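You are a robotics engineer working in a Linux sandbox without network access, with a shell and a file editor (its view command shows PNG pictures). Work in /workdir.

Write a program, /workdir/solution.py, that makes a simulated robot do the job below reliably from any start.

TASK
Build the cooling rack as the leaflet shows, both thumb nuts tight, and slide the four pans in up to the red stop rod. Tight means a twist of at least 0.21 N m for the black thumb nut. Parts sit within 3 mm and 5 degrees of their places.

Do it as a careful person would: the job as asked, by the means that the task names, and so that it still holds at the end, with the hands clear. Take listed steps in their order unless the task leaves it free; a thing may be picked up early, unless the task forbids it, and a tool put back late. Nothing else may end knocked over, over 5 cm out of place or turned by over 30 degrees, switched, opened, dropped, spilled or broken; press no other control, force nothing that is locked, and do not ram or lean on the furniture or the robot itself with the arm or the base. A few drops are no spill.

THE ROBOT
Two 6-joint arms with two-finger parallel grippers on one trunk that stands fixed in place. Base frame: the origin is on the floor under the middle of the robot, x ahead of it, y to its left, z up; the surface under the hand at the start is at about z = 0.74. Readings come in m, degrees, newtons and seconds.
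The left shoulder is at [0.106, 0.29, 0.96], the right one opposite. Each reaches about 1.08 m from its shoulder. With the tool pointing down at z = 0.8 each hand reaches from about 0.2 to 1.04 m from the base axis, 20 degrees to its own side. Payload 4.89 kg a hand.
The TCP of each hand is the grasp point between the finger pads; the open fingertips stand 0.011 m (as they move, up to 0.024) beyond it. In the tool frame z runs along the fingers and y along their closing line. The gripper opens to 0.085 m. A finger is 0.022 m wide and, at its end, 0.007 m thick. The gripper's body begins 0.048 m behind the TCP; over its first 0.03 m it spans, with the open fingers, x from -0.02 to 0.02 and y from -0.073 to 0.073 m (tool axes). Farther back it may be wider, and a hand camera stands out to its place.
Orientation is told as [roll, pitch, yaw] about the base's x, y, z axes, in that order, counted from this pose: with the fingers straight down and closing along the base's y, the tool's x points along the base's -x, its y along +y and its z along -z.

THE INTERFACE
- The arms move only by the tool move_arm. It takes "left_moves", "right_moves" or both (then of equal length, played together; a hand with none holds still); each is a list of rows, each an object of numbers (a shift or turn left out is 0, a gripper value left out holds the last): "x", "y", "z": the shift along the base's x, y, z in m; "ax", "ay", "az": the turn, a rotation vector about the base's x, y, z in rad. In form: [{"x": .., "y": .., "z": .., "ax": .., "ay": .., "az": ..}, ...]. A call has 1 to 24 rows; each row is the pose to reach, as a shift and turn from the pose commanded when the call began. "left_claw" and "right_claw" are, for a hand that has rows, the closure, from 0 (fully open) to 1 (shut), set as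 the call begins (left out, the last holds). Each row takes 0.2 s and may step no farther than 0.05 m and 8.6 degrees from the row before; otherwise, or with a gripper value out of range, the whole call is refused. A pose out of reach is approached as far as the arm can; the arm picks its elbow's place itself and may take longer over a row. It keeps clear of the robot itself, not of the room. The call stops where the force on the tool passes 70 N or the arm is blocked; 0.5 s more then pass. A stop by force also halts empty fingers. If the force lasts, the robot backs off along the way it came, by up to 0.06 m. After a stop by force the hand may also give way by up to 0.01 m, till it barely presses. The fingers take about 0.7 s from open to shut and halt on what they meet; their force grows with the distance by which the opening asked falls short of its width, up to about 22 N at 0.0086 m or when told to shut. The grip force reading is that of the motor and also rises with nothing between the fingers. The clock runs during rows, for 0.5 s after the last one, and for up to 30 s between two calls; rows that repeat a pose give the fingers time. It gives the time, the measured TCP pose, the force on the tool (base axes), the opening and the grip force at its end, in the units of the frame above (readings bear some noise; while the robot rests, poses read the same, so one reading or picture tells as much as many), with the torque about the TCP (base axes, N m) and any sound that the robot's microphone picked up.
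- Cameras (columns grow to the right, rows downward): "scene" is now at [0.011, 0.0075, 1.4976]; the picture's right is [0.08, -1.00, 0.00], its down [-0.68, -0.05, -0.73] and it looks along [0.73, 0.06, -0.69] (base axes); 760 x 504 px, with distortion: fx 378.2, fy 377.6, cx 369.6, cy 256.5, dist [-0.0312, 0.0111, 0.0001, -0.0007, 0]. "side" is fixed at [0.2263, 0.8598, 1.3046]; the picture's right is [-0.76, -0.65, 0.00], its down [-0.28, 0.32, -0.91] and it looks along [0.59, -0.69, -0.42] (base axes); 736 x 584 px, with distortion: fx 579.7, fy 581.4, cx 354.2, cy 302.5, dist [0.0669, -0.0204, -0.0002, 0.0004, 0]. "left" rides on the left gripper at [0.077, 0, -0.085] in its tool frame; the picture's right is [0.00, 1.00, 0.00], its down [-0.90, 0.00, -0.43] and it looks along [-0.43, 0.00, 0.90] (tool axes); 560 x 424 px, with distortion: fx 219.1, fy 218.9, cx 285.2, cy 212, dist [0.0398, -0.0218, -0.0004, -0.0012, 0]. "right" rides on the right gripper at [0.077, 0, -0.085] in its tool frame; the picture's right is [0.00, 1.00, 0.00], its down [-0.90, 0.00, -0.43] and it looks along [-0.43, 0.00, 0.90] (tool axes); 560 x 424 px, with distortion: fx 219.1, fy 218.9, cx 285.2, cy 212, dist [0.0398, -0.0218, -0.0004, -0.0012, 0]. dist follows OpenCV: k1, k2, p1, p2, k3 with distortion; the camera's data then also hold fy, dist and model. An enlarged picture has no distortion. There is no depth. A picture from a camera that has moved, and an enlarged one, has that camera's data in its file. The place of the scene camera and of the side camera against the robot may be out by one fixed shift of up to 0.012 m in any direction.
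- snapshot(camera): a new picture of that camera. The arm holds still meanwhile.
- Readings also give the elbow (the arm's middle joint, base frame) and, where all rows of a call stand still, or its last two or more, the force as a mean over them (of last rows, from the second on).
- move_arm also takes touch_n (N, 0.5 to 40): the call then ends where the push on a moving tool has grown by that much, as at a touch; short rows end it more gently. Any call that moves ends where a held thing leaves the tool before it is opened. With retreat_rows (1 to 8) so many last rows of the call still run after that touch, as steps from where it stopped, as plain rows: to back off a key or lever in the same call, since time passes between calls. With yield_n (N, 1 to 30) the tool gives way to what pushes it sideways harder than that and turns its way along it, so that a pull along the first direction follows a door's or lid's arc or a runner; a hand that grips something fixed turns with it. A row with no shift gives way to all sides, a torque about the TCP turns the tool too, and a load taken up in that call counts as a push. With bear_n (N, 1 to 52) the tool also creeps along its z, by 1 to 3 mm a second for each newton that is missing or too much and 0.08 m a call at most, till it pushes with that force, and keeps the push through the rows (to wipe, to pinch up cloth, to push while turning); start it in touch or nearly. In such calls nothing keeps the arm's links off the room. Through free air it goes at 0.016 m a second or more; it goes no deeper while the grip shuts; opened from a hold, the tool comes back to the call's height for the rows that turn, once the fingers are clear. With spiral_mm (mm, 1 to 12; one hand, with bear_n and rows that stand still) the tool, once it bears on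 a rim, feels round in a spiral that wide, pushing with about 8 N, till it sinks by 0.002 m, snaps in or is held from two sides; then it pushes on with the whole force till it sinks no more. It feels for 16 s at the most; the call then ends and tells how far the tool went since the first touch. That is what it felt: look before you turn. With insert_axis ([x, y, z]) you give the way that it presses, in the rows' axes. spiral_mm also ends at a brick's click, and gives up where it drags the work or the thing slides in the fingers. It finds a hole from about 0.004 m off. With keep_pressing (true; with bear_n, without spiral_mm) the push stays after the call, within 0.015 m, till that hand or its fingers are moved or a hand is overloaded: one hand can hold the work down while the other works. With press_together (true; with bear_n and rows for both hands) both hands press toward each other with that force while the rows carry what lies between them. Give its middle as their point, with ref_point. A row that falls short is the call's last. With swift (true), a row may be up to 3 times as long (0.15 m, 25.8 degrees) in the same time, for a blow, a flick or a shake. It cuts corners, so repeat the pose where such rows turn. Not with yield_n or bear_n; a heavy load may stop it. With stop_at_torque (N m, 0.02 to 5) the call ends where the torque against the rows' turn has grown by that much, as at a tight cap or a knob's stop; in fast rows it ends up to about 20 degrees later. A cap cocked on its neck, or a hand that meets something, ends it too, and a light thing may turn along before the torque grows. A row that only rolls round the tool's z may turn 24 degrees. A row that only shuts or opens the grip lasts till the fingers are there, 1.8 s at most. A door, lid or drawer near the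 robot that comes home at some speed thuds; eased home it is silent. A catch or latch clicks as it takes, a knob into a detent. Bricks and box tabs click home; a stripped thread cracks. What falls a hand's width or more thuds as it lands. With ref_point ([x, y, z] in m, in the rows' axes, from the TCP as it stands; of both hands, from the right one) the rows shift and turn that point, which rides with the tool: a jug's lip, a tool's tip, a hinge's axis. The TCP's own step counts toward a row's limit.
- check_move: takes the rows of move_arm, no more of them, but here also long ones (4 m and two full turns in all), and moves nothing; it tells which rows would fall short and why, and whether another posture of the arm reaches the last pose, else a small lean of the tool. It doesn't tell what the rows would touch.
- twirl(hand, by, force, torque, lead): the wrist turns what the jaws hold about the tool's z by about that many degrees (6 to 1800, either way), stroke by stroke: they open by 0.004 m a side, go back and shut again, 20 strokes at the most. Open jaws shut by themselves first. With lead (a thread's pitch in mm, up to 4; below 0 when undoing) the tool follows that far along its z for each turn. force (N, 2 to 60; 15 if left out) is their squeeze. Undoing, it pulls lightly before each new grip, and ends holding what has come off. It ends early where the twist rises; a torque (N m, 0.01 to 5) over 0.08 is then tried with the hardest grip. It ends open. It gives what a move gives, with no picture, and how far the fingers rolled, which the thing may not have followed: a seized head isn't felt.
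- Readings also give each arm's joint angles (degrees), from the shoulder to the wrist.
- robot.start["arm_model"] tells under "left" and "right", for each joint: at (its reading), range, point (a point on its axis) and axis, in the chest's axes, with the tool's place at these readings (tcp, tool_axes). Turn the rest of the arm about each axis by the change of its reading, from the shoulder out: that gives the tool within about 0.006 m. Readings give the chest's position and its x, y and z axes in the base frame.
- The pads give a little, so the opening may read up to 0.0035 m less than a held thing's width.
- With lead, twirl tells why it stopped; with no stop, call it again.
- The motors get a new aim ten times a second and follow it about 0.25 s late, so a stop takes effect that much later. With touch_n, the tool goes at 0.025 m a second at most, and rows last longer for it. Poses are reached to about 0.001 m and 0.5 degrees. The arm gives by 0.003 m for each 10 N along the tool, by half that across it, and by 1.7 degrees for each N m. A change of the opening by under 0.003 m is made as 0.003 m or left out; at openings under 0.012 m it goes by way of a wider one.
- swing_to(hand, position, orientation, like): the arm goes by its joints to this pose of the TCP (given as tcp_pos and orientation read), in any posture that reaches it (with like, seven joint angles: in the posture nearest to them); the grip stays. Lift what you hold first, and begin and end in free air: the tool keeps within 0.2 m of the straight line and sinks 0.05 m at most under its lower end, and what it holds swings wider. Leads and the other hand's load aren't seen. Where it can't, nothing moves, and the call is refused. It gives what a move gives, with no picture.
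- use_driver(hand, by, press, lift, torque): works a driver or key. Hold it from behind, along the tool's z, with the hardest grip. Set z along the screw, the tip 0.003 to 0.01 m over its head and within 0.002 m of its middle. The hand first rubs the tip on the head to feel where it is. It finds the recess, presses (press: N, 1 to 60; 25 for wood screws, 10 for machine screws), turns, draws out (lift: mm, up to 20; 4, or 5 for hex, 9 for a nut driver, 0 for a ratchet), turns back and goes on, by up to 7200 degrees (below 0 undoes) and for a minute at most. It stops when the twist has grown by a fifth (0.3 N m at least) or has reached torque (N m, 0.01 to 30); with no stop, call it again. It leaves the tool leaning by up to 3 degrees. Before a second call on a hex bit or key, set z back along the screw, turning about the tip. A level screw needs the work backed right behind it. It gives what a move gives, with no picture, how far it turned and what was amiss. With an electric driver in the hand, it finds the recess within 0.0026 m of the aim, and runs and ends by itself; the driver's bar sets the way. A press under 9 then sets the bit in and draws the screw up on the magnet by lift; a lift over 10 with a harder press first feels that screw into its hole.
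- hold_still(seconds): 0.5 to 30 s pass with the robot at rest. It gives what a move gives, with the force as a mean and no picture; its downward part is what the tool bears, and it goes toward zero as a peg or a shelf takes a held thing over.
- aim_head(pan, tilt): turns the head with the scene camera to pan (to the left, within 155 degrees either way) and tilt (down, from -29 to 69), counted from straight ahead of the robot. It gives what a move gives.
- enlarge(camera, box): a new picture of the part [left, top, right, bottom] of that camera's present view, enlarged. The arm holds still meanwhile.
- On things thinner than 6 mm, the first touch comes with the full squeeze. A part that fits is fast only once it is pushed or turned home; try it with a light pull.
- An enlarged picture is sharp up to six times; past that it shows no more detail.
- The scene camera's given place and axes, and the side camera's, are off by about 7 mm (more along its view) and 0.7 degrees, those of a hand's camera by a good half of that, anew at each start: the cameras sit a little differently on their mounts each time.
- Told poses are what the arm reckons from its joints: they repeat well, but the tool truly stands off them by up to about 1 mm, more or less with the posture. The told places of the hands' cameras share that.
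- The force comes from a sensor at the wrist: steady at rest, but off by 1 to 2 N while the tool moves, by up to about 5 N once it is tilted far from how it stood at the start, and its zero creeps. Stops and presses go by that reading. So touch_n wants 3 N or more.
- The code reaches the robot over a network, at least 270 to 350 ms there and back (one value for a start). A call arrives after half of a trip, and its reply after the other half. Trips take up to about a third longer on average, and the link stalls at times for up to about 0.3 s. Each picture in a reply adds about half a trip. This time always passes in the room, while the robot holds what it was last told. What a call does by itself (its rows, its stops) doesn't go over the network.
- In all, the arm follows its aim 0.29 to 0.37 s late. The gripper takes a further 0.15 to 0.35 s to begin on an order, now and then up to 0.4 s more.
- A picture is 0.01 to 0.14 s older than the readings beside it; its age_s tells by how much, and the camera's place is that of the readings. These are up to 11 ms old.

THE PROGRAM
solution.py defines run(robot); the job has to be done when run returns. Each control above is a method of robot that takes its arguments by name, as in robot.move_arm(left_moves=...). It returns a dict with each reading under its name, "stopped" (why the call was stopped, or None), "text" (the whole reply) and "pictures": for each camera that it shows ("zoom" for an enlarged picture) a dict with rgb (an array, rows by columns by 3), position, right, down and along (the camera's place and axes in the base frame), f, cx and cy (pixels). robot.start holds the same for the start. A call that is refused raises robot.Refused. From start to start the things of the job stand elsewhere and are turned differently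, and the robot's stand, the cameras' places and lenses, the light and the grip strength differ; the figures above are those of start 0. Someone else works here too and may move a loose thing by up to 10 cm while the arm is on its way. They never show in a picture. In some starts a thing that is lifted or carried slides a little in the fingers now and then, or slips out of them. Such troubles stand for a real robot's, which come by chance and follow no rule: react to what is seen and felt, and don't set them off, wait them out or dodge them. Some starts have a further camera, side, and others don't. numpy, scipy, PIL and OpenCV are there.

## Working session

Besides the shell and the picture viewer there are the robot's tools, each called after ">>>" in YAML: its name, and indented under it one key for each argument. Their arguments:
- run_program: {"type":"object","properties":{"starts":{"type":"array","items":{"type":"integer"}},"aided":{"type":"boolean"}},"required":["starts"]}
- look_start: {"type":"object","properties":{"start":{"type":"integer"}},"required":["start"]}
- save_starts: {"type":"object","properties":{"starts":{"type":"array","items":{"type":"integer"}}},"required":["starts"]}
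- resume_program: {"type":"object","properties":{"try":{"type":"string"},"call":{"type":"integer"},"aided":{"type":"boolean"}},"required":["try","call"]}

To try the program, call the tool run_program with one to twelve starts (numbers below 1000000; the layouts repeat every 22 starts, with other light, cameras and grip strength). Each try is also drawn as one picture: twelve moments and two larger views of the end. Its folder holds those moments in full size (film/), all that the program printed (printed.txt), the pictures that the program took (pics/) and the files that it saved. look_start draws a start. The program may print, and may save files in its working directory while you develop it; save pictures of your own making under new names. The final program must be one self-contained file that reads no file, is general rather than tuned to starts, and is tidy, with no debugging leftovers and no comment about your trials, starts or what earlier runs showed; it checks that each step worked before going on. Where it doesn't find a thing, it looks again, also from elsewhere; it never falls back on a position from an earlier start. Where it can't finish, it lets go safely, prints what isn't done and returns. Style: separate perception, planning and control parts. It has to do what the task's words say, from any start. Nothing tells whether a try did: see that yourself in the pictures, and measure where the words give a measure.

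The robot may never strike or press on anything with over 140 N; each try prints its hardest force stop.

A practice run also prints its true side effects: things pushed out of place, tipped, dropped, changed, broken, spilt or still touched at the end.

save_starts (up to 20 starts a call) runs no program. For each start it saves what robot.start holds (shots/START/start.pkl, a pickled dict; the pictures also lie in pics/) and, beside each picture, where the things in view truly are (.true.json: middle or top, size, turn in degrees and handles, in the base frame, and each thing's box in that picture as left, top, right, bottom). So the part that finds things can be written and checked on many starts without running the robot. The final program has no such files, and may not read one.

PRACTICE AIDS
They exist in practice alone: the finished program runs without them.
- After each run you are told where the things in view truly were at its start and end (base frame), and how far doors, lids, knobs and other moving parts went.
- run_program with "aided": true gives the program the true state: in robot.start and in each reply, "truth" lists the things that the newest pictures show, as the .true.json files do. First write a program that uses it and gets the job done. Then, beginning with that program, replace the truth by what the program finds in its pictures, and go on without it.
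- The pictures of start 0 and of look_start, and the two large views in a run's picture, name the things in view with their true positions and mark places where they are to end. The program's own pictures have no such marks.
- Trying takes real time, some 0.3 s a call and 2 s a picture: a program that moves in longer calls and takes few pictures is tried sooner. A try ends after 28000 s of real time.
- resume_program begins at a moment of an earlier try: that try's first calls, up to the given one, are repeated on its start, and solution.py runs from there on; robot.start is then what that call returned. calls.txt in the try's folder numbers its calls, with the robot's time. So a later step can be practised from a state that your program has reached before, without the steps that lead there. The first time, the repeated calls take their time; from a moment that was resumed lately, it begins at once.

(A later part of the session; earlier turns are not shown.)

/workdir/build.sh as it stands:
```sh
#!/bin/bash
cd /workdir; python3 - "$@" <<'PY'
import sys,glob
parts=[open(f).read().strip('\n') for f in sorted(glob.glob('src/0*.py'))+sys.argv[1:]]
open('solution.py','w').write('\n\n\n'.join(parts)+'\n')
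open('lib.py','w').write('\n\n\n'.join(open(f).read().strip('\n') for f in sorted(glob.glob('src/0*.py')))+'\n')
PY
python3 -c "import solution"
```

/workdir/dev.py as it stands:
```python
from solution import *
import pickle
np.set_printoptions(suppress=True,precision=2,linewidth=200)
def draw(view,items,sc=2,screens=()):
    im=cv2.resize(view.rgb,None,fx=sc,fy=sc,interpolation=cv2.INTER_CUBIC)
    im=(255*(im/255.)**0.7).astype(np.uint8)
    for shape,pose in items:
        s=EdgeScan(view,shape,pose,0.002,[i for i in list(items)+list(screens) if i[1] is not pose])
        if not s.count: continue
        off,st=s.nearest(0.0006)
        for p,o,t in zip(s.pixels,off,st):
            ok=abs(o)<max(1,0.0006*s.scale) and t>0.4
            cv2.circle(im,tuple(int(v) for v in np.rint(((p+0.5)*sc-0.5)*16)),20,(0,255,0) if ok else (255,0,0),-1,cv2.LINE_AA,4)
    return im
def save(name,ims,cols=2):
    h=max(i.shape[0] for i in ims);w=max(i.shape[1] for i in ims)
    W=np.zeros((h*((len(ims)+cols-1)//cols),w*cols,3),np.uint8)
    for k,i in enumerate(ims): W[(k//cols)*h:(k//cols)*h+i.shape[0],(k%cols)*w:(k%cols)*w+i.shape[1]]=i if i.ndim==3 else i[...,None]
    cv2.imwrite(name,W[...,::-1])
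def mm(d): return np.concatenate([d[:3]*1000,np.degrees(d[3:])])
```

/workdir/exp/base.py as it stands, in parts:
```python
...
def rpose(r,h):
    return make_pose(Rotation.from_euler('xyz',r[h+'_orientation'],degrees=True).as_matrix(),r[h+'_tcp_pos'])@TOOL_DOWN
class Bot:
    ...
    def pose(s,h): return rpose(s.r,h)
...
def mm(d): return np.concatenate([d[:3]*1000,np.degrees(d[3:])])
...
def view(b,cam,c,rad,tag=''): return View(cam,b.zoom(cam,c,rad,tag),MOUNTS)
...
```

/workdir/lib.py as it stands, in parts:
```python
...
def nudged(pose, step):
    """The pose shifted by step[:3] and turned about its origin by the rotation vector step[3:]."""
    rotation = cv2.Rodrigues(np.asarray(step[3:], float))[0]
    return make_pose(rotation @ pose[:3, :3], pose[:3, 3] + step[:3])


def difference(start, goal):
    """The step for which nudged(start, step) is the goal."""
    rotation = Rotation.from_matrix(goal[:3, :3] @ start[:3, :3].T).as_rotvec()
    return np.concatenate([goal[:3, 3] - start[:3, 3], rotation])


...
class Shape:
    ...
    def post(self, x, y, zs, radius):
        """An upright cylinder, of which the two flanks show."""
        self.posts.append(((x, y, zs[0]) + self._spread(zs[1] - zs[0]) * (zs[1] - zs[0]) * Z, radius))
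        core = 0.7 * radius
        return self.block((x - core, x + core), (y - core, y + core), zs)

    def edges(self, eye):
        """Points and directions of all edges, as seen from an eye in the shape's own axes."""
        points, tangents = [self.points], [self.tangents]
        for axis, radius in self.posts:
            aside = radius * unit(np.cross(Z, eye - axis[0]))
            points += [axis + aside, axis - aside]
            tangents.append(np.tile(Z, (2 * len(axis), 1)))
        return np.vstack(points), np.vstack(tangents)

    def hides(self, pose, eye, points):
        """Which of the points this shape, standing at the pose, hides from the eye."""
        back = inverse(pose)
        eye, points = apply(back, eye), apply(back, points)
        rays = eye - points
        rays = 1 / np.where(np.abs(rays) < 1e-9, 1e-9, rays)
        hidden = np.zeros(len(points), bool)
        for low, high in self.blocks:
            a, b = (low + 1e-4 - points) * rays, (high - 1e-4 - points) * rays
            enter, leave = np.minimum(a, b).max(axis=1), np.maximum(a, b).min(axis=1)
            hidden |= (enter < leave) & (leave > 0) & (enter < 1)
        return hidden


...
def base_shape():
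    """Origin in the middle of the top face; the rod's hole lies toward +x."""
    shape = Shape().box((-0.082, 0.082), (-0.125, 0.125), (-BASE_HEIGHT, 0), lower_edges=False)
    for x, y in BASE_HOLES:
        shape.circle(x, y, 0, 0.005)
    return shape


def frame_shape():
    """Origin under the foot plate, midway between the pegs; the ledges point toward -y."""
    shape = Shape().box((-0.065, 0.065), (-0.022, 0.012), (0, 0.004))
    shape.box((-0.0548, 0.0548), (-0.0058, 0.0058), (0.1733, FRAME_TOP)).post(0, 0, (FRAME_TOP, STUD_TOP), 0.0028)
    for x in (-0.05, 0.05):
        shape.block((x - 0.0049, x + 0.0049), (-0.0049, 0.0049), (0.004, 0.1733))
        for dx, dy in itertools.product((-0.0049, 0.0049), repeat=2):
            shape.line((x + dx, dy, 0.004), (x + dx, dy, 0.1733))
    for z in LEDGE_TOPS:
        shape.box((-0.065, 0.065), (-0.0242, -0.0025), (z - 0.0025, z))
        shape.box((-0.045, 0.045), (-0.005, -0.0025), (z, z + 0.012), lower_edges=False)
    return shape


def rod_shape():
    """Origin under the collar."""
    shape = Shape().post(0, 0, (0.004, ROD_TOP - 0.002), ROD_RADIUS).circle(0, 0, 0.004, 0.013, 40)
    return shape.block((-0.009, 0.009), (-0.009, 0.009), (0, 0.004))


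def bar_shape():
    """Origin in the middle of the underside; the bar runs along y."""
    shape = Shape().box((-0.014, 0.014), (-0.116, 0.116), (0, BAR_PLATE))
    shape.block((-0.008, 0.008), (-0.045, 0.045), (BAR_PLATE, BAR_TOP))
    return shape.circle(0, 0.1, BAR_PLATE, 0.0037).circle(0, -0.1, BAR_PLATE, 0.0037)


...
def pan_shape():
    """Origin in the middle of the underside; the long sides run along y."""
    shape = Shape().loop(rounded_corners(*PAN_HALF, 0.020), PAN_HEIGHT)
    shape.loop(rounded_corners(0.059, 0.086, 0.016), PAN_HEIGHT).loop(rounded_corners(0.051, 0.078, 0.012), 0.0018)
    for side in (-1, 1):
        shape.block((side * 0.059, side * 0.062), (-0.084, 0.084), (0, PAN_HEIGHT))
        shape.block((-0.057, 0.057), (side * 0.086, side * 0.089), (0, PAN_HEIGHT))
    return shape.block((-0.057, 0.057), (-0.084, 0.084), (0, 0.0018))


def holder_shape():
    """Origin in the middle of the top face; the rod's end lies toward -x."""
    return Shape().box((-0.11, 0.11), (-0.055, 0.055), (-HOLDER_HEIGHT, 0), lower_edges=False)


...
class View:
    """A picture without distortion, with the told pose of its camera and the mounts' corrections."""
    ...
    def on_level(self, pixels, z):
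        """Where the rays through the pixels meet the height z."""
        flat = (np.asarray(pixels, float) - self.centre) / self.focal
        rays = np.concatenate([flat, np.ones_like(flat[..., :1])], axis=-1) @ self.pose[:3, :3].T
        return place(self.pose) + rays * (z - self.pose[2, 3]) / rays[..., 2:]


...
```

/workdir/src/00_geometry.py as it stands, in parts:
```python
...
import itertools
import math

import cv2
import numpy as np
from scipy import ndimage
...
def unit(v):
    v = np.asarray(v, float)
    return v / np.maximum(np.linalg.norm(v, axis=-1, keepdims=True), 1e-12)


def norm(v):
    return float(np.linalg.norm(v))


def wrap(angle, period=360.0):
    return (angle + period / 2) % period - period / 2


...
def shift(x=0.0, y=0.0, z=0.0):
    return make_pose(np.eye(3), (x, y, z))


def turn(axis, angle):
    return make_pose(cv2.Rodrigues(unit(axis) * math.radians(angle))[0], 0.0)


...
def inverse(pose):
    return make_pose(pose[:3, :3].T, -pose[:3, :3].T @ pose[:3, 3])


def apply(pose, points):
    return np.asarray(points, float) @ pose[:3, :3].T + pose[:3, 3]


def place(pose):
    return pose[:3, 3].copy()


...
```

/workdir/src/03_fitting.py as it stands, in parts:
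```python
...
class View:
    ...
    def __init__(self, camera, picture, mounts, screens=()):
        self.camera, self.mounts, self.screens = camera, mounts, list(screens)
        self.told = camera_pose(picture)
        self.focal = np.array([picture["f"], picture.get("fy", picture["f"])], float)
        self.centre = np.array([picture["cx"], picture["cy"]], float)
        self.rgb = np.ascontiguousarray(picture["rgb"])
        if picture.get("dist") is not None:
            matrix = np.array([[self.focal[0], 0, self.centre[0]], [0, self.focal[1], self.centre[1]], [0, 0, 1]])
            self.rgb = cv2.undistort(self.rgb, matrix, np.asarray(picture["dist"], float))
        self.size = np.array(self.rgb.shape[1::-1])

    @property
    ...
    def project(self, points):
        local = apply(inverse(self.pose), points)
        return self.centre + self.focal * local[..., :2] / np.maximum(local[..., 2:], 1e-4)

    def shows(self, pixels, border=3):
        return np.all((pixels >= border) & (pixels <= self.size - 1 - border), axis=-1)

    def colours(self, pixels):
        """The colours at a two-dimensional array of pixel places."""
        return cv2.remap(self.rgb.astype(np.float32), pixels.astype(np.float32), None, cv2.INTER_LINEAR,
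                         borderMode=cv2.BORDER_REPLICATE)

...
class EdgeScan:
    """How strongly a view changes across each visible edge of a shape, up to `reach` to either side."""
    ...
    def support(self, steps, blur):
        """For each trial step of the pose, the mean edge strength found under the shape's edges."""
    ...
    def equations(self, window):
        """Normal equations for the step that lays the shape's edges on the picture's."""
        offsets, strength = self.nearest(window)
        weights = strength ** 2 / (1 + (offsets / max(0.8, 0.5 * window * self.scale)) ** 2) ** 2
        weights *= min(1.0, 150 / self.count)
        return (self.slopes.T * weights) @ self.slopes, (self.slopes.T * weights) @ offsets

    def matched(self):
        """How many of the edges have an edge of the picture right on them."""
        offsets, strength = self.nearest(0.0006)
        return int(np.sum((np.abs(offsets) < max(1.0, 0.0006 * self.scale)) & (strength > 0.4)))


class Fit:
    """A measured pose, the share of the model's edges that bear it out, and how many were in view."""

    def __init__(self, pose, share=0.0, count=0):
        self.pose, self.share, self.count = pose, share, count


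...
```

View /workdir/pics/a.png

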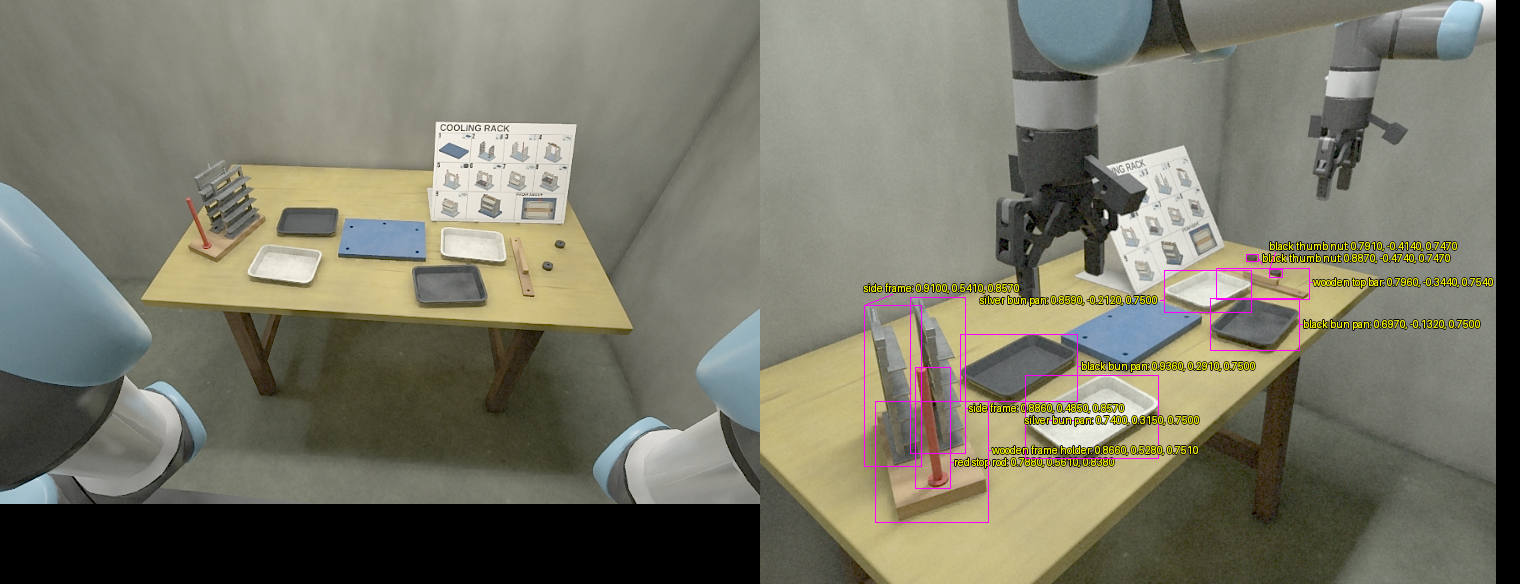

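```bash
cd /workdir && python3 - <<'E'
from dev import *
M={k:np.eye(4) for k in('scene','side','left','right')}
L=pickle.load(open('runs/011_start0/log.pkl','rb')); v=View('scene',L[0]['pic'],M)
print(v.on_level(np.array([[604,350],[618,385]]),0), v.on_level(np.array([[143,298],[632,330],[235,164]]),0.74))
E
cat > src/01_shapes.py <<'E'
# ======================================================================================
# Models, part 1: the kit's parts and their places in the rack
# ======================================================================================

def box_corners(box):
    return np.array(list(itertools.product(*np.transpose(box))))


def box_distance(box, points):
    """Distance of points from a box (low and high corner); below zero inside it."""
    outside = np.maximum(box[0] - points, points - box[1])
    return np.linalg.norm(np.maximum(outside, 0), axis=-1) + np.minimum(outside.max(axis=-1), 0)


class Shape:
    """Edges to look for in a picture, blocks that hide what lies behind them, solids to keep clear of."""

    def __init__(self, spacing=0.004):
        self.spacing = spacing
        self.points, self.tangents = np.zeros((0, 3)), np.zeros((0, 3))
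        self.blocks, self.solids, self.posts = [], [], []

    def _add(self, points, tangents):
        self.points = np.vstack([self.points, points])
        self.tangents = np.vstack([self.tangents, np.broadcast_to(tangents, points.shape)])
        return self

    def _spread(self, length):
        count = max(1, round(length / self.spacing))
        return (np.arange(count)[:, None] + 0.5) / count

    def line(self, a, b):
        a, b = np.array(a, float), np.array(b, float)
        return self._add(a + self._spread(norm(b - a)) * (b - a), unit(b - a))

    def loop(self, corners, z):
        for a, b in zip(corners, np.roll(corners, 1, axis=0)):
            self.line((*a, z), (*b, z))
        return self

    def circle(self, x, y, z, radius, count=20):
        angles = np.arange(count) * 2 * math.pi / count
        spokes = np.column_stack([np.cos(angles), np.sin(angles), np.zeros(count)])
        return self._add((x, y, z) + radius * spokes, np.cross(Z, spokes))

    def solid(self, xs, ys, zs):
        self.solids.append(np.sort([xs, ys, zs], axis=1).T)
        return self

    def block(self, xs, ys, zs):
        self.blocks.append(self.solid(xs, ys, zs).solids[-1])
        return self

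    def box(self, xs, ys, zs, lower_edges=True):
        corners = [(xs[0], ys[0]), (xs[1], ys[0]), (xs[1], ys[1]), (xs[0], ys[1])]
        self.loop(corners, zs[1])
        if lower_edges:
            self.loop(corners, zs[0])
        for corner in corners:
            self.line((*corner, zs[0]), (*corner, zs[1]))
        return self.block(xs, ys, zs)

    def drum(self, x, y, zs, radius):
        """An upright cylinder, of which no edges are looked for."""
        for boxes, half in ((self.blocks, 0.7 * radius), (self.solids, radius)):
            boxes.append(np.array([(x - half, y - half, zs[0]), (x + half, y + half, zs[1])]))
        return self

    def post(self, x, y, zs, radius):
        """An upright cylinder, of which the two flanks show."""
        self.posts.append(((x, y, zs[0]) + self._spread(zs[1] - zs[0]) * (zs[1] - zs[0]) * Z, radius))
        return self.drum(x, y, zs, radius)

    def include(self, other, pose):
        """Adds another shape, which stands upright and square in this one's axes."""
        self.posts += [(apply(pose, axis), radius) for axis, radius in other.posts]
        self.blocks += [np.sort(apply(pose, box), axis=0) for box in other.blocks]
        self.solids += [np.sort(apply(pose, box), axis=0) for box in other.solids]
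        return self._add(apply(pose, other.points), other.tangents @ pose[:3, :3].T)

    @cached_property
    def bounds(self):
        corners = np.vstack(self.solids)
        return np.array([corners.min(axis=0), corners.max(axis=0)])

    @cached_property
    def skin(self):
        """Points spread thinly over the solids."""
        points = np.vstack([list(itertools.product(*(np.linspace(a, b, 2 + int((b - a) / 0.02)) for a, b in box.T)))
                            for box in self.solids])
        return points[np.unique(np.floor(points / 0.008), axis=0, return_index=True)[1]]

    def edges(self, eye):
        """Points and directions of all edges, as seen from an eye in the shape's own axes."""
        points, tangents = [self.points], [self.tangents]
        for axis, radius in self.posts:
            aside = radius * unit(np.cross(Z, eye - axis[0]))
            points += [axis + aside, axis - aside]
            tangents.append(np.tile(Z, (2 * len(axis), 1)))
        return np.vstack(points), np.vstack(tangents)

    def hides(self, pose, eye, points):
        """Which of the points this shape, standing at the pose, hides from the eye."""
        back = inverse(pose)
        eye, points = apply(back, eye), apply(back, points)
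        rays = eye - points
        rays = 1 / np.where(np.abs(rays) < 1e-9, 1e-9, rays)

        def pierced(box):
            a, b = (box[0] + 1e-4 - points) * rays, (box[1] - 1e-4 - points) * rays
            enter, leave = np.minimum(a, b).max(axis=1), np.maximum(a, b).min(axis=1)
            return (enter < leave) & (leave > 0) & (enter < 1)

        hidden = pierced(self.bounds)
        return np.any([pierced(box) for box in self.blocks], axis=0) if hidden.any() else hidden

    def distance(self, pose, points, reach):
        """How far the points are from the solids; beyond `reach` it is only a lower bound."""
        points = apply(inverse(pose), points)
        distances = box_distance(self.bounds, points)
        near = distances < reach
        if near.any():
            distances[near] = np.min([box_distance(box, points[near]) for box in self.solids], axis=0)
        return distances


TABLE_HEIGHT = 0.74
BASE_HEIGHT, HOLDER_HEIGHT = 0.020, 0.022
PEG_LENGTH, PEG_RADIUS = 0.015, 0.0045
FRAME_TOP, STUD_TOP = 0.185, 0.205
LEDGE_TOPS = [0.030 + 0.038 * level for level in range(4)]
ROD_TOP, ROD_RADIUS = 0.168, 0.006
BAR_PLATE, BAR_TOP = 0.008, 0.028
NUT_HEIGHT, NUT_RADIUS = 0.014, 0.014
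THREAD_LENGTH, THREAD_PITCH = 0.007, 0.0012
PAN_HEIGHT = 0.020
LEAFLET_HALF, LEAFLET_TOP = 0.213, np.array([0.151, 0.0, 0.264])


def rounded_corners(half_x, half_y, radius):
    signs = [(1, 1), (-1, 1), (-1, -1), (1, -1)]
    return [(sx * (half_x - radius) + radius * math.cos(angle), sy * (half_y - radius) + radius * math.sin(angle))
            for k, (sx, sy) in enumerate(signs) for angle in (k + np.arange(4) / 3) * math.pi / 2]


def base_shape():
    """Origin in the middle of the top face; the rod's hole lies toward +x."""
    shape = Shape().box((-0.082, 0.082), (-0.125, 0.125), (-BASE_HEIGHT, 0), lower_edges=False)
    for x, y in [(-0.06, 0.1), (-0.06, -0.1), (0.04, 0.1), (0.04, -0.1), (0.063, 0.0)]:
        shape.circle(x, y, 0, 0.005)
    return shape


def frame_shape():
    """Origin under the foot plate, midway between the pegs; the ledges point toward -y."""
    shape = Shape().box((-0.065, 0.065), (-0.022, 0.012), (0, 0.004))
    shape.box((-0.0548, 0.0548), (-0.0058, 0.0058), (0.1733, FRAME_TOP)).post(0, 0, (FRAME_TOP, STUD_TOP), 0.0028)
    for x in (-0.05, 0.05):
        shape.block((x - 0.0049, x + 0.0049), (-0.0049, 0.0049), (0.004, 0.1733))
        shape.drum(x, 0, (-PEG_LENGTH, 0), PEG_RADIUS)
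        for dx, dy in itertools.product((-0.0049, 0.0049), repeat=2):
            shape.line((x + dx, dy, 0.004), (x + dx, dy, 0.1733))
    for z in LEDGE_TOPS:
        shape.box((-0.065, 0.065), (-0.0242, -0.0025), (z - 0.0025, z))
        shape.box((-0.045, 0.045), (-0.005, -0.0025), (z, z + 0.012), lower_edges=False)
    return shape


def rod_shape():
    """Origin under the collar."""
    shape = Shape().post(0, 0, (0.004, ROD_TOP), ROD_RADIUS).circle(0, 0, 0.004, 0.013, 40)
    return shape.drum(0, 0, (0, 0.004), 0.013).drum(0, 0, (-PEG_LENGTH, 0), PEG_RADIUS)


def bar_shape():
    """Origin in the middle of the underside; the bar runs along y."""
    shape = Shape().box((-0.014, 0.014), (-0.116, 0.116), (0, BAR_PLATE))
    shape.block((-0.008, 0.008), (-0.045, 0.045), (BAR_PLATE, BAR_TOP))
    return shape.circle(0, 0.1, BAR_PLATE, 0.0037).circle(0, -0.1, BAR_PLATE, 0.0037)


def nut_shape():
    """Origin in the middle of the boss on its underside."""
    shape = Shape(0.0015).post(0, 0, (0.003, NUT_HEIGHT), NUT_RADIUS).drum(0, 0, (0, 0.003), 0.007)
    return shape.circle(0, 0, NUT_HEIGHT, NUT_RADIUS, 48).circle(0, 0, NUT_HEIGHT, 0.0032, 24)


def pan_shape():
    """Origin in the middle of the underside; the long sides run along y."""
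    shape = Shape().loop(rounded_corners(0.065, 0.092, 0.020), PAN_HEIGHT)
    shape.loop(rounded_corners(0.059, 0.086, 0.016), PAN_HEIGHT).loop(rounded_corners(0.051, 0.078, 0.012), 0.0018)
    for side in (-1, 1):
        shape.block((side * 0.059, side * 0.062), (-0.084, 0.084), (0, PAN_HEIGHT))
        shape.block((-0.057, 0.057), (side * 0.086, side * 0.089), (0, PAN_HEIGHT))
        shape.solid((side * 0.059, side * 0.065), (-0.08, 0.08), (0.017, PAN_HEIGHT))
        shape.solid((-0.053, 0.053), (side * 0.086, side * 0.092), (0.017, PAN_HEIGHT))
    return shape.block((-0.057, 0.057), (-0.084, 0.084), (0, 0.0018))


def holder_shape():
    """Origin in the middle of the top face; the rod's end lies toward -x."""
    return Shape().box((-0.11, 0.11), (-0.055, 0.055), (-HOLDER_HEIGHT, 0), lower_edges=False)


def leaflet_shape():
    """Origin in the middle of the lower edge; the sheet leans back toward +x."""
    shape, aside = Shape(0.01), LEAFLET_HALF * Y
    corners = [aside, -aside, LEAFLET_TOP - aside, LEAFLET_TOP + aside]
    for a, b in zip(corners, np.roll(corners, 1, axis=0)):
        shape.line(a, b)
    depth, _, height = LEAFLET_TOP
    for k in range(12):
        shape.solid((depth * k / 12, depth), (-LEAFLET_HALF, LEAFLET_HALF), (0, height * (k + 1) / 12))
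    return shape.block((depth * 0.95, depth), (0.01 - LEAFLET_HALF, LEAFLET_HALF - 0.01), (0, height * 0.9))


SHAPES = {"base": base_shape(), "frame": frame_shape(), "rod": rod_shape(), "bar": bar_shape(), "nut": nut_shape(),
          "pan": pan_shape(), "holder": holder_shape(), "leaflet": leaflet_shape()}

Seat = namedtuple("Seat", "name kind colour pose")

# The leaflet's steps in their order; the poses are in the base's axes.
SEATS = [Seat("left side frame", "frame", "dark", shift(-0.01, 0.1)),
         Seat("right side frame", "frame", "dark", shift(-0.01, -0.1) @ turn(Z, 180)),
         Seat("stop rod", "rod", "red", shift(0.063)),
         Seat("top bar", "bar", "wood", shift(-0.01, 0, FRAME_TOP)),
         Seat("right thumb nut", "nut", "dark", shift(-0.01, -0.1, FRAME_TOP + BAR_PLATE)),
         Seat("left thumb nut", "nut", "dark", shift(-0.01, 0.1, FRAME_TOP + BAR_PLATE)),
         Seat("lower black pan", "pan", "dark", shift(-0.0088, 0, LEDGE_TOPS[0])),
         Seat("lower silver pan", "pan", "pale", shift(-0.0088, 0, LEDGE_TOPS[1])),
         Seat("upper black pan", "pan", "dark", shift(-0.0088, 0, LEDGE_TOPS[2])),
         Seat("upper silver pan", "pan", "pale", shift(-0.0088, 0, LEDGE_TOPS[3]))]

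HOLDER_ROD = shift(-0.085)
HOLDER_FRAMES = [shift(0.035, -0.03), shift(0.035, 0.03)]


class Thing:
    """Something on the table. Its pose is None while it is not known where it is."""

    def __init__(self, kind, colour):
        self.kind, self.colour, self.shape = kind, colour, SHAPES[kind]
        self.pose = None
        self.seat = None

    @property
    def middle(self):
        return apply(self.pose, self.shape.bounds.mean(axis=0))


class World:
    """All that is known about the table and the things on it."""

    def __init__(self):
        self.table_z, self.table_outline = TABLE_HEIGHT, None
        self.base, self.holder, self.leaflet = Thing("base", "blue"), Thing("holder", "wood"), Thing("leaflet", "pale")
        self.parts = [Thing(seat.kind, seat.colour) for seat in SEATS]
        self.things = [self.base, self.holder, self.leaflet, *self.parts]

    def built(self):
        return [part for part in self.parts if part.seat]

    def loose(self, kind, colour):
        return [part for part in self.parts if not part.seat and (part.kind, part.colour) == (kind, colour)]

    def obstacles(self, *left_out):
        return [(thing.shape, thing.pose) for thing in self.things if thing.pose is not None and thing not in left_out]

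    def rack_shape(self):
        """The base and all that is built on it, as one shape."""
        shape = Shape().include(self.base.shape, np.eye(4))
        for part in self.built():
            shape.include(part.shape, part.seat.pose)
        return shape

    def put_rack(self, pose):
        self.base.pose = pose
        for part in self.built():
            part.pose = pose @ part.seat.pose

    def from_edge(self, point):
        """How far a point lies inside the table's outline."""
        return cv2.pointPolygonTest(self.table_outline, (float(point[0]), float(point[1])), True)
E
cat > src/02_arm.py <<'E'
# ======================================================================================
# Models, part 2: the robot's hands and arms
# ======================================================================================

HANDS = ("left", "right")
SIDE = {"left": 1, "right": -1}
OTHER = {"left": "right", "right": "left"}
WIDEST_OPENING = 0.085
CAMERA_PLACE = np.array([0.077, 0.0, -0.0845])


def tip_reach(opening):
    """How far the fingertips stand beyond the TCP; the fingers swing on links of 57 mm."""
    return 0.024 - 0.057 + math.sqrt(0.057 ** 2 - (opening / 2 - 0.006) ** 2)


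def hand_balls(opening):
    """Balls (x, y, z, radius) that fill the hand, in the tool's axes."""
    pad, tip = opening / 2, tip_reach(opening)
    finger = [(x, pad + out, tip - back, radius)
              for xs, out, back, radius in [((-0.0075, 0, 0.0075), 0.0035, 0.0035, 0.004),
                                            ((-0.006, 0.006), 0.004, 0.012, 0.005),
                                            ((-0.005, 0.005), 0.007, 0.022, 0.007),
                                            ((-0.003, 0.003), 0.011, 0.036, 0.011),
                                            ((0,), 0.019, 0.052, 0.017)] for x in xs]
    finger += [(0, pad / 2 + 0.038, -0.053, 0.018), (0, 0.053, -0.078, 0.02), (0, 0.02, -0.07, 0.024)]
    body = [(0, 0, z, 0.042) for z in (-0.115, -0.15, -0.19, -0.23, -0.26)]
    camera = [(0.082, 0, -0.096, 0.021), (0.053, 0, -0.11, 0.014), (-0.046, 0, -0.105, 0.02)]
    return np.array(finger + [(x, -y, z, radius) for x, y, z, radius in finger] + body + camera)


class Balls:
    """A set of balls as something that blocks a camera's view."""

    def __init__(self, balls):
        self.balls = balls

    def hides(self, pose, eye, points):
        centres, radii = apply(pose, self.balls[:, :3]) - eye, self.balls[:, 3] + 0.002
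        apart = np.linalg.norm(centres, axis=1) > radii + 0.012
        centres, radii, rays = centres[apart], radii[apart], points - eye
        along = np.clip(rays @ centres.T / np.sum(rays ** 2, axis=1, keepdims=True), 0, 1)
        return np.any(np.linalg.norm(along[..., None] * rays[:, None] - centres, axis=2) < radii, axis=1)


Posture = namedtuple("Posture", "ease spin links")


class Arm:
    """One arm with its elbow up: a pan joint, three parallel hinges, a wrist bend and the tool's spin."""

    LINK_RADIUS = 0.055

    def __init__(self, hand, start):
        model = start["arm_model"][hand]
        pan, shoulder, _, elbow, wrist, knuckle, flange = np.array(model["point"])
        hinge = np.array(model["axis"][1])
        self.root = pan + start["chest position"]
        self.upper, self.fore = norm(np.cross(elbow - shoulder, hinge)), norm(np.cross(wrist - elbow, hinge))
        self.aside = float((knuckle - pan) @ hinge)
        self.knuckle, self.tool = norm(flange - knuckle), norm(flange - model["tcp"])
        self.limits = np.array(model["range"])

    def posture(self, poses):
        """For an array of tool poses: degrees to spare at the tightest joint, the spin, and balls along the links."""
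        pointing, back = poses[:, :3, 2], -poses[:, :3, 0]
        flange = poses[:, :3, 3] - self.tool * pointing - self.root
        pan = np.arctan2(flange[:, 1], flange[:, 0]) - np.arcsin(
            np.clip(self.aside / np.linalg.norm(flange[:, :2], axis=1), -1, 1))
        ahead = np.column_stack([np.cos(pan), np.sin(pan), np.zeros(len(pan))])
        hinge = np.cross(Z, ahead)
        bend_axis = unit(np.cross(pointing, hinge))
        knuckle = flange - self.knuckle * bend_axis
        out, up = dots(knuckle, ahead), knuckle[:, 2]
        fold = np.arccos(np.clip((out ** 2 + up ** 2 - self.upper ** 2 - self.fore ** 2)
                                 / (2 * self.upper * self.fore), -1, 1))
        lift = np.arctan2(out, up) - np.arctan2(self.fore * np.sin(fold), self.upper + self.fore * np.cos(fold))
        nod = lift + fold + np.arctan2(bend_axis[:, 2], dots(bend_axis, ahead))
        bend = np.arccos(np.clip(dots(pointing, hinge), -1, 1))
        spin = np.arctan2(dots(np.cross(bend_axis, back), pointing), dots(bend_axis, back))
        joints, limits = np.degrees([pan, lift, fold, nod, bend, spin]).T, self.limits[[0, 1, 3, 4, 5, 6]]
        ease = np.minimum(joints - limits[:, 0], limits[:, 1] - joints).min(axis=1)
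        ease = np.minimum(ease, joints[:, 4] - 10)
        elbow = self.upper * (np.sin(lift)[:, None] * ahead + np.cos(lift)[:, None] * Z)
        wrist = knuckle - self.aside * hinge
        links = [knuckle, (knuckle + wrist) / 2, elbow + self.aside * hinge,
                 *(wrist + share * (elbow - wrist) for share in np.linspace(0, 1, 6))]
        return Posture(ease, joints[:, 5], np.stack(links, axis=1) + self.root)

    def balls(self, poses, links, opening):
        """Centres (for each pose) and radii of balls that fill the hand and the arm."""
        hand = hand_balls(opening)
        return (np.concatenate([apply_each(poses, hand[:, :3]), links], axis=1),
                np.concatenate([hand[:, 3], np.full(links.shape[1], self.LINK_RADIUS)]))
E
python3 - <<'E'
p='/workdir/src/00_geometry.py'; s=open(p).read()
s=s.replace("import math\n","import math\nfrom collections import namedtuple\nfrom functools import cached_property\n")
s=s.replace('''def wrap(''','''def dots(a, b):
    return np.sum(a * b, axis=-1)


def wrap(''')
s=s.replace('''def place(pose)''','''def apply_each(poses, points):
    return points @ poses[:, :3, :3].transpose(0, 2, 1) + poses[:, None, :3, 3]


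def place(pose)''')
open(p,'w').write(s)
E
./build.sh exp/base.py && python3 - <<'E'
from dev import *
st=pickle.load(open('shots/0/start.pkl','rb')); A={h:Arm(h,st) for h in HANDS}; print(vars(A['left']))
for f in('runs/013_start0','runs/006_start0'):
  for l in pickle.load(open(f+'/log.pkl','rb'))[::3]:
    for h in HANDS:
        p=A[h].posture(rpose(l['read'],h)[None]); print(h,l['read'][h+'_joint angles'],p.ease,p.spin,p.links[0,-1],l['read'][h+'_elbow'])
print({k:len(s.skin) for k,s in SHAPES.items()})
import sys; print(sys.version, cv2.__version__)
E
```

```text
[[ 1.06 -0.99  0.  ]
 [ 0.88 -0.98  0.  ]] [[ 0.61  0.65  0.74]
 [ 0.6  -0.58  0.74]
 [ 1.3   0.64  0.74]]
{'root': array([0.06, 0.42, 0.96]), 'upper': 0.4249769522157771, 'fore': 0.3919927964672609, 'aside': -0.13402421999999997, 'knuckle': 0.14140682444634695, 'tool': 0.14210003518648404, 'limits': array([[-170.,  170.],
       [ -95.,  112.],
       [   0.,    0.],
       [   2.,  164.],
       [ -66.,  273.],
       [-170.,  170.],
       [-175.,  175.]])}
left [-33.9, 9.0, 0.0, 124.7, 124.9, 25.4, -99.9] [16.02] [73.88] [0.2  0.48 1.36] [0.1188, 0.451, 1.3801]
right [15.8, 34.6, 0.0, 117.0, 179.2, 94.5, -81.8] [50.24] [-82.52] [ 0.37 -0.34  1.23] [0.29, -0.3481, 1.31]
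left [-33.9, 9.0, 0.0, 124.8, 125.3, 25.5, -99.6] [16.14] [73.71] [0.2  0.48 1.36] [0.1188, 0.451, 1.3801]
right [26.8, 54.3, 0.0, 65.7, 140.5, 100.2, -64.7] [49.46] [-65.88] [ 0.4  -0.26  1.16] [0.3648, -0.2579, 1.208]
left [-33.9, 9.0, 0.0, 124.8, 125.3, 25.5, -99.6] [16.14] [73.71] [0.2  0.48 1.36] [0.1188, 0.451, 1.3801]
right [26.6, 55.4, 0.0, 64.3, 140.1, 100.2, -65.6] [48.37] [-66.77] [ 0.4  -0.26  1.15] [0.3701, -0.2569, 1.201]
left [-33.9, 9.0, 0.0, 124.8, 125.3, 25.5, -99.6] [16.14] [73.71] [0.2  0.48 1.36] [0.1188, 0.451, 1.3801]
right [27.6, 37.0, 0.0, 88.5, 169.2, 102.3, 13.1] [62.84] [11.85] [ 0.35 -0.28  1.24] [0.283, -0.295, 1.299]
left [-33.9, 9.0, 0.0, 124.8, 125.2, 25.5, -99.7] [16.13] [73.78] [0.2  0.48 1.36] [0.1188, 0.451, 1.3801]
right [-7.9, 51.2, 0.0, 68.1, 118.1, 67.5, -4.1] [57.07] [-0.96] [ 0.41 -0.45  1.2 ] [0.3889, -0.4589, 1.2259]
left [-33.9, 9.0, 0.0, 124.8, 125.1, 25.5, -99.7] [16.13] [73.75] [0.2  0.48 1.36] [0.1188, 0.451, 1.3801]
right [-10.0, 34.6, 0.0, 99.9, 132.0, 67.3, -6.2] [56.8] [-2.31] [ 0.34 -0.45  1.28] [0.2991, -0.455, 1.3099]
left [12.4, 29.4, 0.0, 86.5, 145.4, 96.4, 10.6] [73.64] [-9.81] [0.32 0.37 1.29] [0.262, 0.3679, 1.3301]
right [11.7, 42.6, 0.0, 86.2, 172.4, 52.4, -33.0] [45.71] [-28.84] [ 0.39 -0.32  1.2 ] [0.34, -0.3551, 1.273]
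left [-18.7, 5.0, 0.0, 126.8, 176.2, 83.8, -6.0] [38.89] [5.06] [0.21 0.47 1.35] [0.0969, 0.4251, 1.383]
right [15.9, 31.5, 0.0, 81.1, 121.4, 61.2, -72.1] [51.92] [-67.77] [ 0.3  -0.34  1.3 ] [0.2721, -0.3519, 1.3219]
left [-30.2, 22.5, 0.0, 113.8, 177.5, 69.2, -22.7] [54.95] [19.87] [0.29 0.54 1.3 ] [0.2039, 0.496, 1.353]
right [-5.1, 36.5, 0.0, 101.0, 162.5, 88.3, -3.2] [63.16] [-3.] [ 0.38 -0.45  1.24] [0.312, -0.435, 1.3021]
left [7.7, 18.1, 0.0, 108.3, 185.1, 75.1, -8.6] [63.42] [7.28] [0.29 0.38 1.32] [0.19, 0.395, 1.364]
right [-5.1, 36.5, 0.0, 101.0, 162.5, 88.3, -3.2] [63.18] [-2.92] [ 0.38 -0.45  1.24] [0.312, -0.4362, 1.3019]
left [7.7, 18.1, 0.0, 108.3, 185.0, 75.2, -8.5] [63.43] [7.17] [0.29 0.38 1.32] [0.19, 0.395, 1.364]
right [15.1, 62.6, 0.0, 18.2, 87.8, 66.3, -73.2] [41.67] [-70.36] [ 0.4  -0.31  1.19] [0.4231, -0.315, 1.155]
{'base': 420, 'frame': 300, 'rod': 52, 'bar': 114, 'nut': 21, 'pan': 210, 'holder': 273, 'leaflet': 5747}
3.13.15 (main, Aug  5 2026, 12:25:43) [GCC 15.3.0] 4.12.0
```

```bash
cd /workdir && python3 - <<'E'
p='/workdir/src/02_arm.py'; s=open(p).read()
s=s.replace('''        pan, shoulder, _, elbow, wrist, knuckle, flange = np.array(model["point"])
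        hinge = np.array(model["axis"][1])
''','''        pan, shoulder, _, elbow, wrist, knuckle, _ = np.array(model["point"])
        hinge, spin_axis = np.array(model["axis"])[[1, 6]]
        to_tcp = model["tcp"] - knuckle
''')
s=s.replace('''norm(flange - knuckle), norm(flange - model["tcp"])''','''norm(np.cross(to_tcp, spin_axis)), abs(float(to_tcp @ spin_axis))''')
open(p,'w').write(s)
p='/workdir/src/03_fitting.py'; s=open(p).read()
i=s.index('class Fit:')
s=s[:i]+'''# A measured pose, the share of the model's edges that bear it out, and how many were in view.
Fit = namedtuple("Fit", "pose share count")
FEWEST_EDGES = 8


def search_pose(view, shape, pose, spread, screens):
    """The best pose within the spread, by a narrowing random search."""
    moves = spread[:3].T[:, None] + np.cross(spread[3:].T[:, None], box_corners(shape.bounds) @ pose[:3, :3].T)
    extent = float(np.sqrt(np.sum(moves ** 2, axis=(0, 2)).max()))
    scan = EdgeScan(view, shape, pose, 2.5 * extent, screens)
    if scan.count < FEWEST_EDGES:
        return pose
    random = np.random.default_rng(0)
    trials, blur = random.normal(size=(1500, 6)), extent / 4
    sizes = np.sqrt(np.mean(np.sum(moves ** 2, axis=2), axis=1))
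    while True:
        score = scan.support(trials @ spread.T, blur)
        best = trials[np.argsort(0.002 * np.sum(trials ** 2, axis=1) - score)[:60]]
        if blur < 0.0004:
            return nudged(pose, spread @ best[0])
        trials = np.vstack([best, np.repeat(best, 15, axis=0)
                            + random.normal(size=(900, 6)) * np.minimum(0.5, blur / (sizes + 1e-9))])
        blur *= 0.7


def settle_pose(view, shape, pose, guess, spread, screens):
    """Least-squares fit, begun at the pose and drawn toward the guess where the picture leaves it open."""
    state = np.linalg.lstsq(spread, difference(guess, pose), rcond=None)[0]
    for window in (0.002, 0.0015, 0.001, 0.001, 0.0007, 0.0005, 0.0005):
        scan = EdgeScan(view, shape, pose, 2 * window, screens)
        if scan.count < FEWEST_EDGES:
            return Fit(pose, 0.0, scan.count)
        stiffness, pull = scan.equations(window)
        state += np.linalg.solve(np.eye(6) + spread.T @ stiffness @ spread, spread.T @ pull - state)
        pose = nudged(guess, spread @ state)
    return Fit(pose, scan.matched() / scan.count, scan.count)


def fit_pose(view, shape, guess, spread, screens=()):
    """Where a shape stands, given a guess and the spread of the guess's error."""
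    seeds = [guess, search_pose(view, shape, guess, spread, screens)]
    near, far = (settle_pose(view, shape, search_pose(view, shape, seed, spread / 4, screens), guess, spread, screens)
                 for seed in seeds)
    return far if far.share > near.share else near


def adjust_mount(sightings, shape, guess, spread, doubt):
    """Corrects a camera's mount so that its sightings (view, pose) of one shape agree.

    Gives the shape's pose and how far, in metres, the sightings still disagree.
    """
    camera, mounts = sightings[0][0].camera, sightings[0][0].mounts
    corners = box_corners(shape.bounds)
    rays = [apply(inverse(view.pose) @ pose, corners) for view, pose in sightings]
    scales = np.repeat([doubt[0], math.radians(doubt[1])], 3)

    def misses(state):
        mount, pose = nudged(np.eye(4), scales * state[:6]), nudged(guess, spread @ state[6:])
        return np.ravel([np.cross(apply(inverse(view.told @ mount) @ pose, corners), unit(ray))
                         for (view, _), ray in zip(sightings, rays)])

    best = least_squares(lambda state: np.concatenate([misses(state) / 0.0003, state]), np.zeros(12), loss="soft_l1").x
    mounts[camera] = nudged(np.eye(4), scales * best[:6])
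    return nudged(guess, spread @ best[6:]), float(np.sqrt(np.mean(misses(best) ** 2)))
'''
s=s.replace('''        self.size = np.array(self.rgb.shape[1::-1])
''','''        self.rgb = self.rgb.astype(np.float32)
        self.size = np.array(self.rgb.shape[1::-1])
''').replace('''cv2.remap(self.rgb.astype(np.float32), pixels.astype(np.float32), None, cv2.INTER_LINEAR,
                         borderMode=cv2.BORDER_REPLICATE)''','''cv2.remap(self.rgb, pixels.astype(np.float32), None, cv2.INTER_LINEAR, borderMode=cv2.BORDER_REPLICATE)''')
open(p,'w').write(s)
p='/workdir/dev.py'; s=open(p).read()
s=s.replace("im=(255*(im/255.)**0.7)","im=(255*np.clip(im/255.,0,1)**0.7)")
open(p,'w').write(s)
E
./build.sh exp/base.py && cat > t5.py <<'E'
from dev import *
import glob
M={k:np.eye(4) for k in('scene','side','left','right')}
ims=[]
for s in (0,6,12,16,21,15):
    L=pickle.load(open(glob.glob(f'runs/01[12]_start{s}')[0]+'/log.pkl','rb'))
    for l in L[1:3]:
        v=View('scene',l['pic'],M)
        logs=np.log(cv2.GaussianBlur(v.rgb,(0,0),1)+4)
        f=np.stack([logs[...,0]-logs[...,1],logs[...,2]-logs[...,1],logs[...,1]],-1)
        g=np.array([(x,y,.74) for x in np.arange(.62,1.1,.01) for y in np.arange(-.55,.45,.01)]); p=v.project(g); p=p[v.shows(p)].astype(int)
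        sm=f[p[:,1],p[:,0]]; ref=np.median(sm[sm[:,1]<np.percentile(sm[:,1],50)],0); f-=ref
        im=np.zeros((300,400,3),np.uint8)+128
        q=f.reshape(-1,3); c=v.rgb.reshape(-1,3); o=np.random.permutation(len(q))
        im[np.clip(260-q[o,1]*120,0,299).astype(int),np.clip(150+q[o,0]*120,0,399).astype(int)]=255*(c[o]/255)**.6
        for a in np.arange(-1,2.1,.5): cv2.line(im,(int(150+a*120),0),(int(150+a*120),8),(255,255,255)); cv2.line(im,(0,int(260-a*120)),(8,int(260-a*120)),(255,255,255))
        ims+=[cv2.resize(v.rgb,(450,300)).astype(np.uint8),im]; print(s,ref)
save('pics/a.png',ims,4)
E
python3 t5.py
```

```text
0 [ 0.14 -0.67  4.91]
0 [ 0.15 -0.7   4.88]
6 [ 0.1  -0.6   4.67]
6 [ 0.11 -0.62  4.62]
12 [ 0.13 -0.74  4.81]
12 [ 0.13 -0.76  4.83]
16 [ 0.02 -0.56  4.98]
16 [ 0.02 -0.56  5.04]
21 [ 0.23 -0.72  5.12]
21 [ 0.23 -0.74  5.15]
15 [ 0.05 -0.61  4.88]
15 [ 0.05 -0.63  4.9 ]
```

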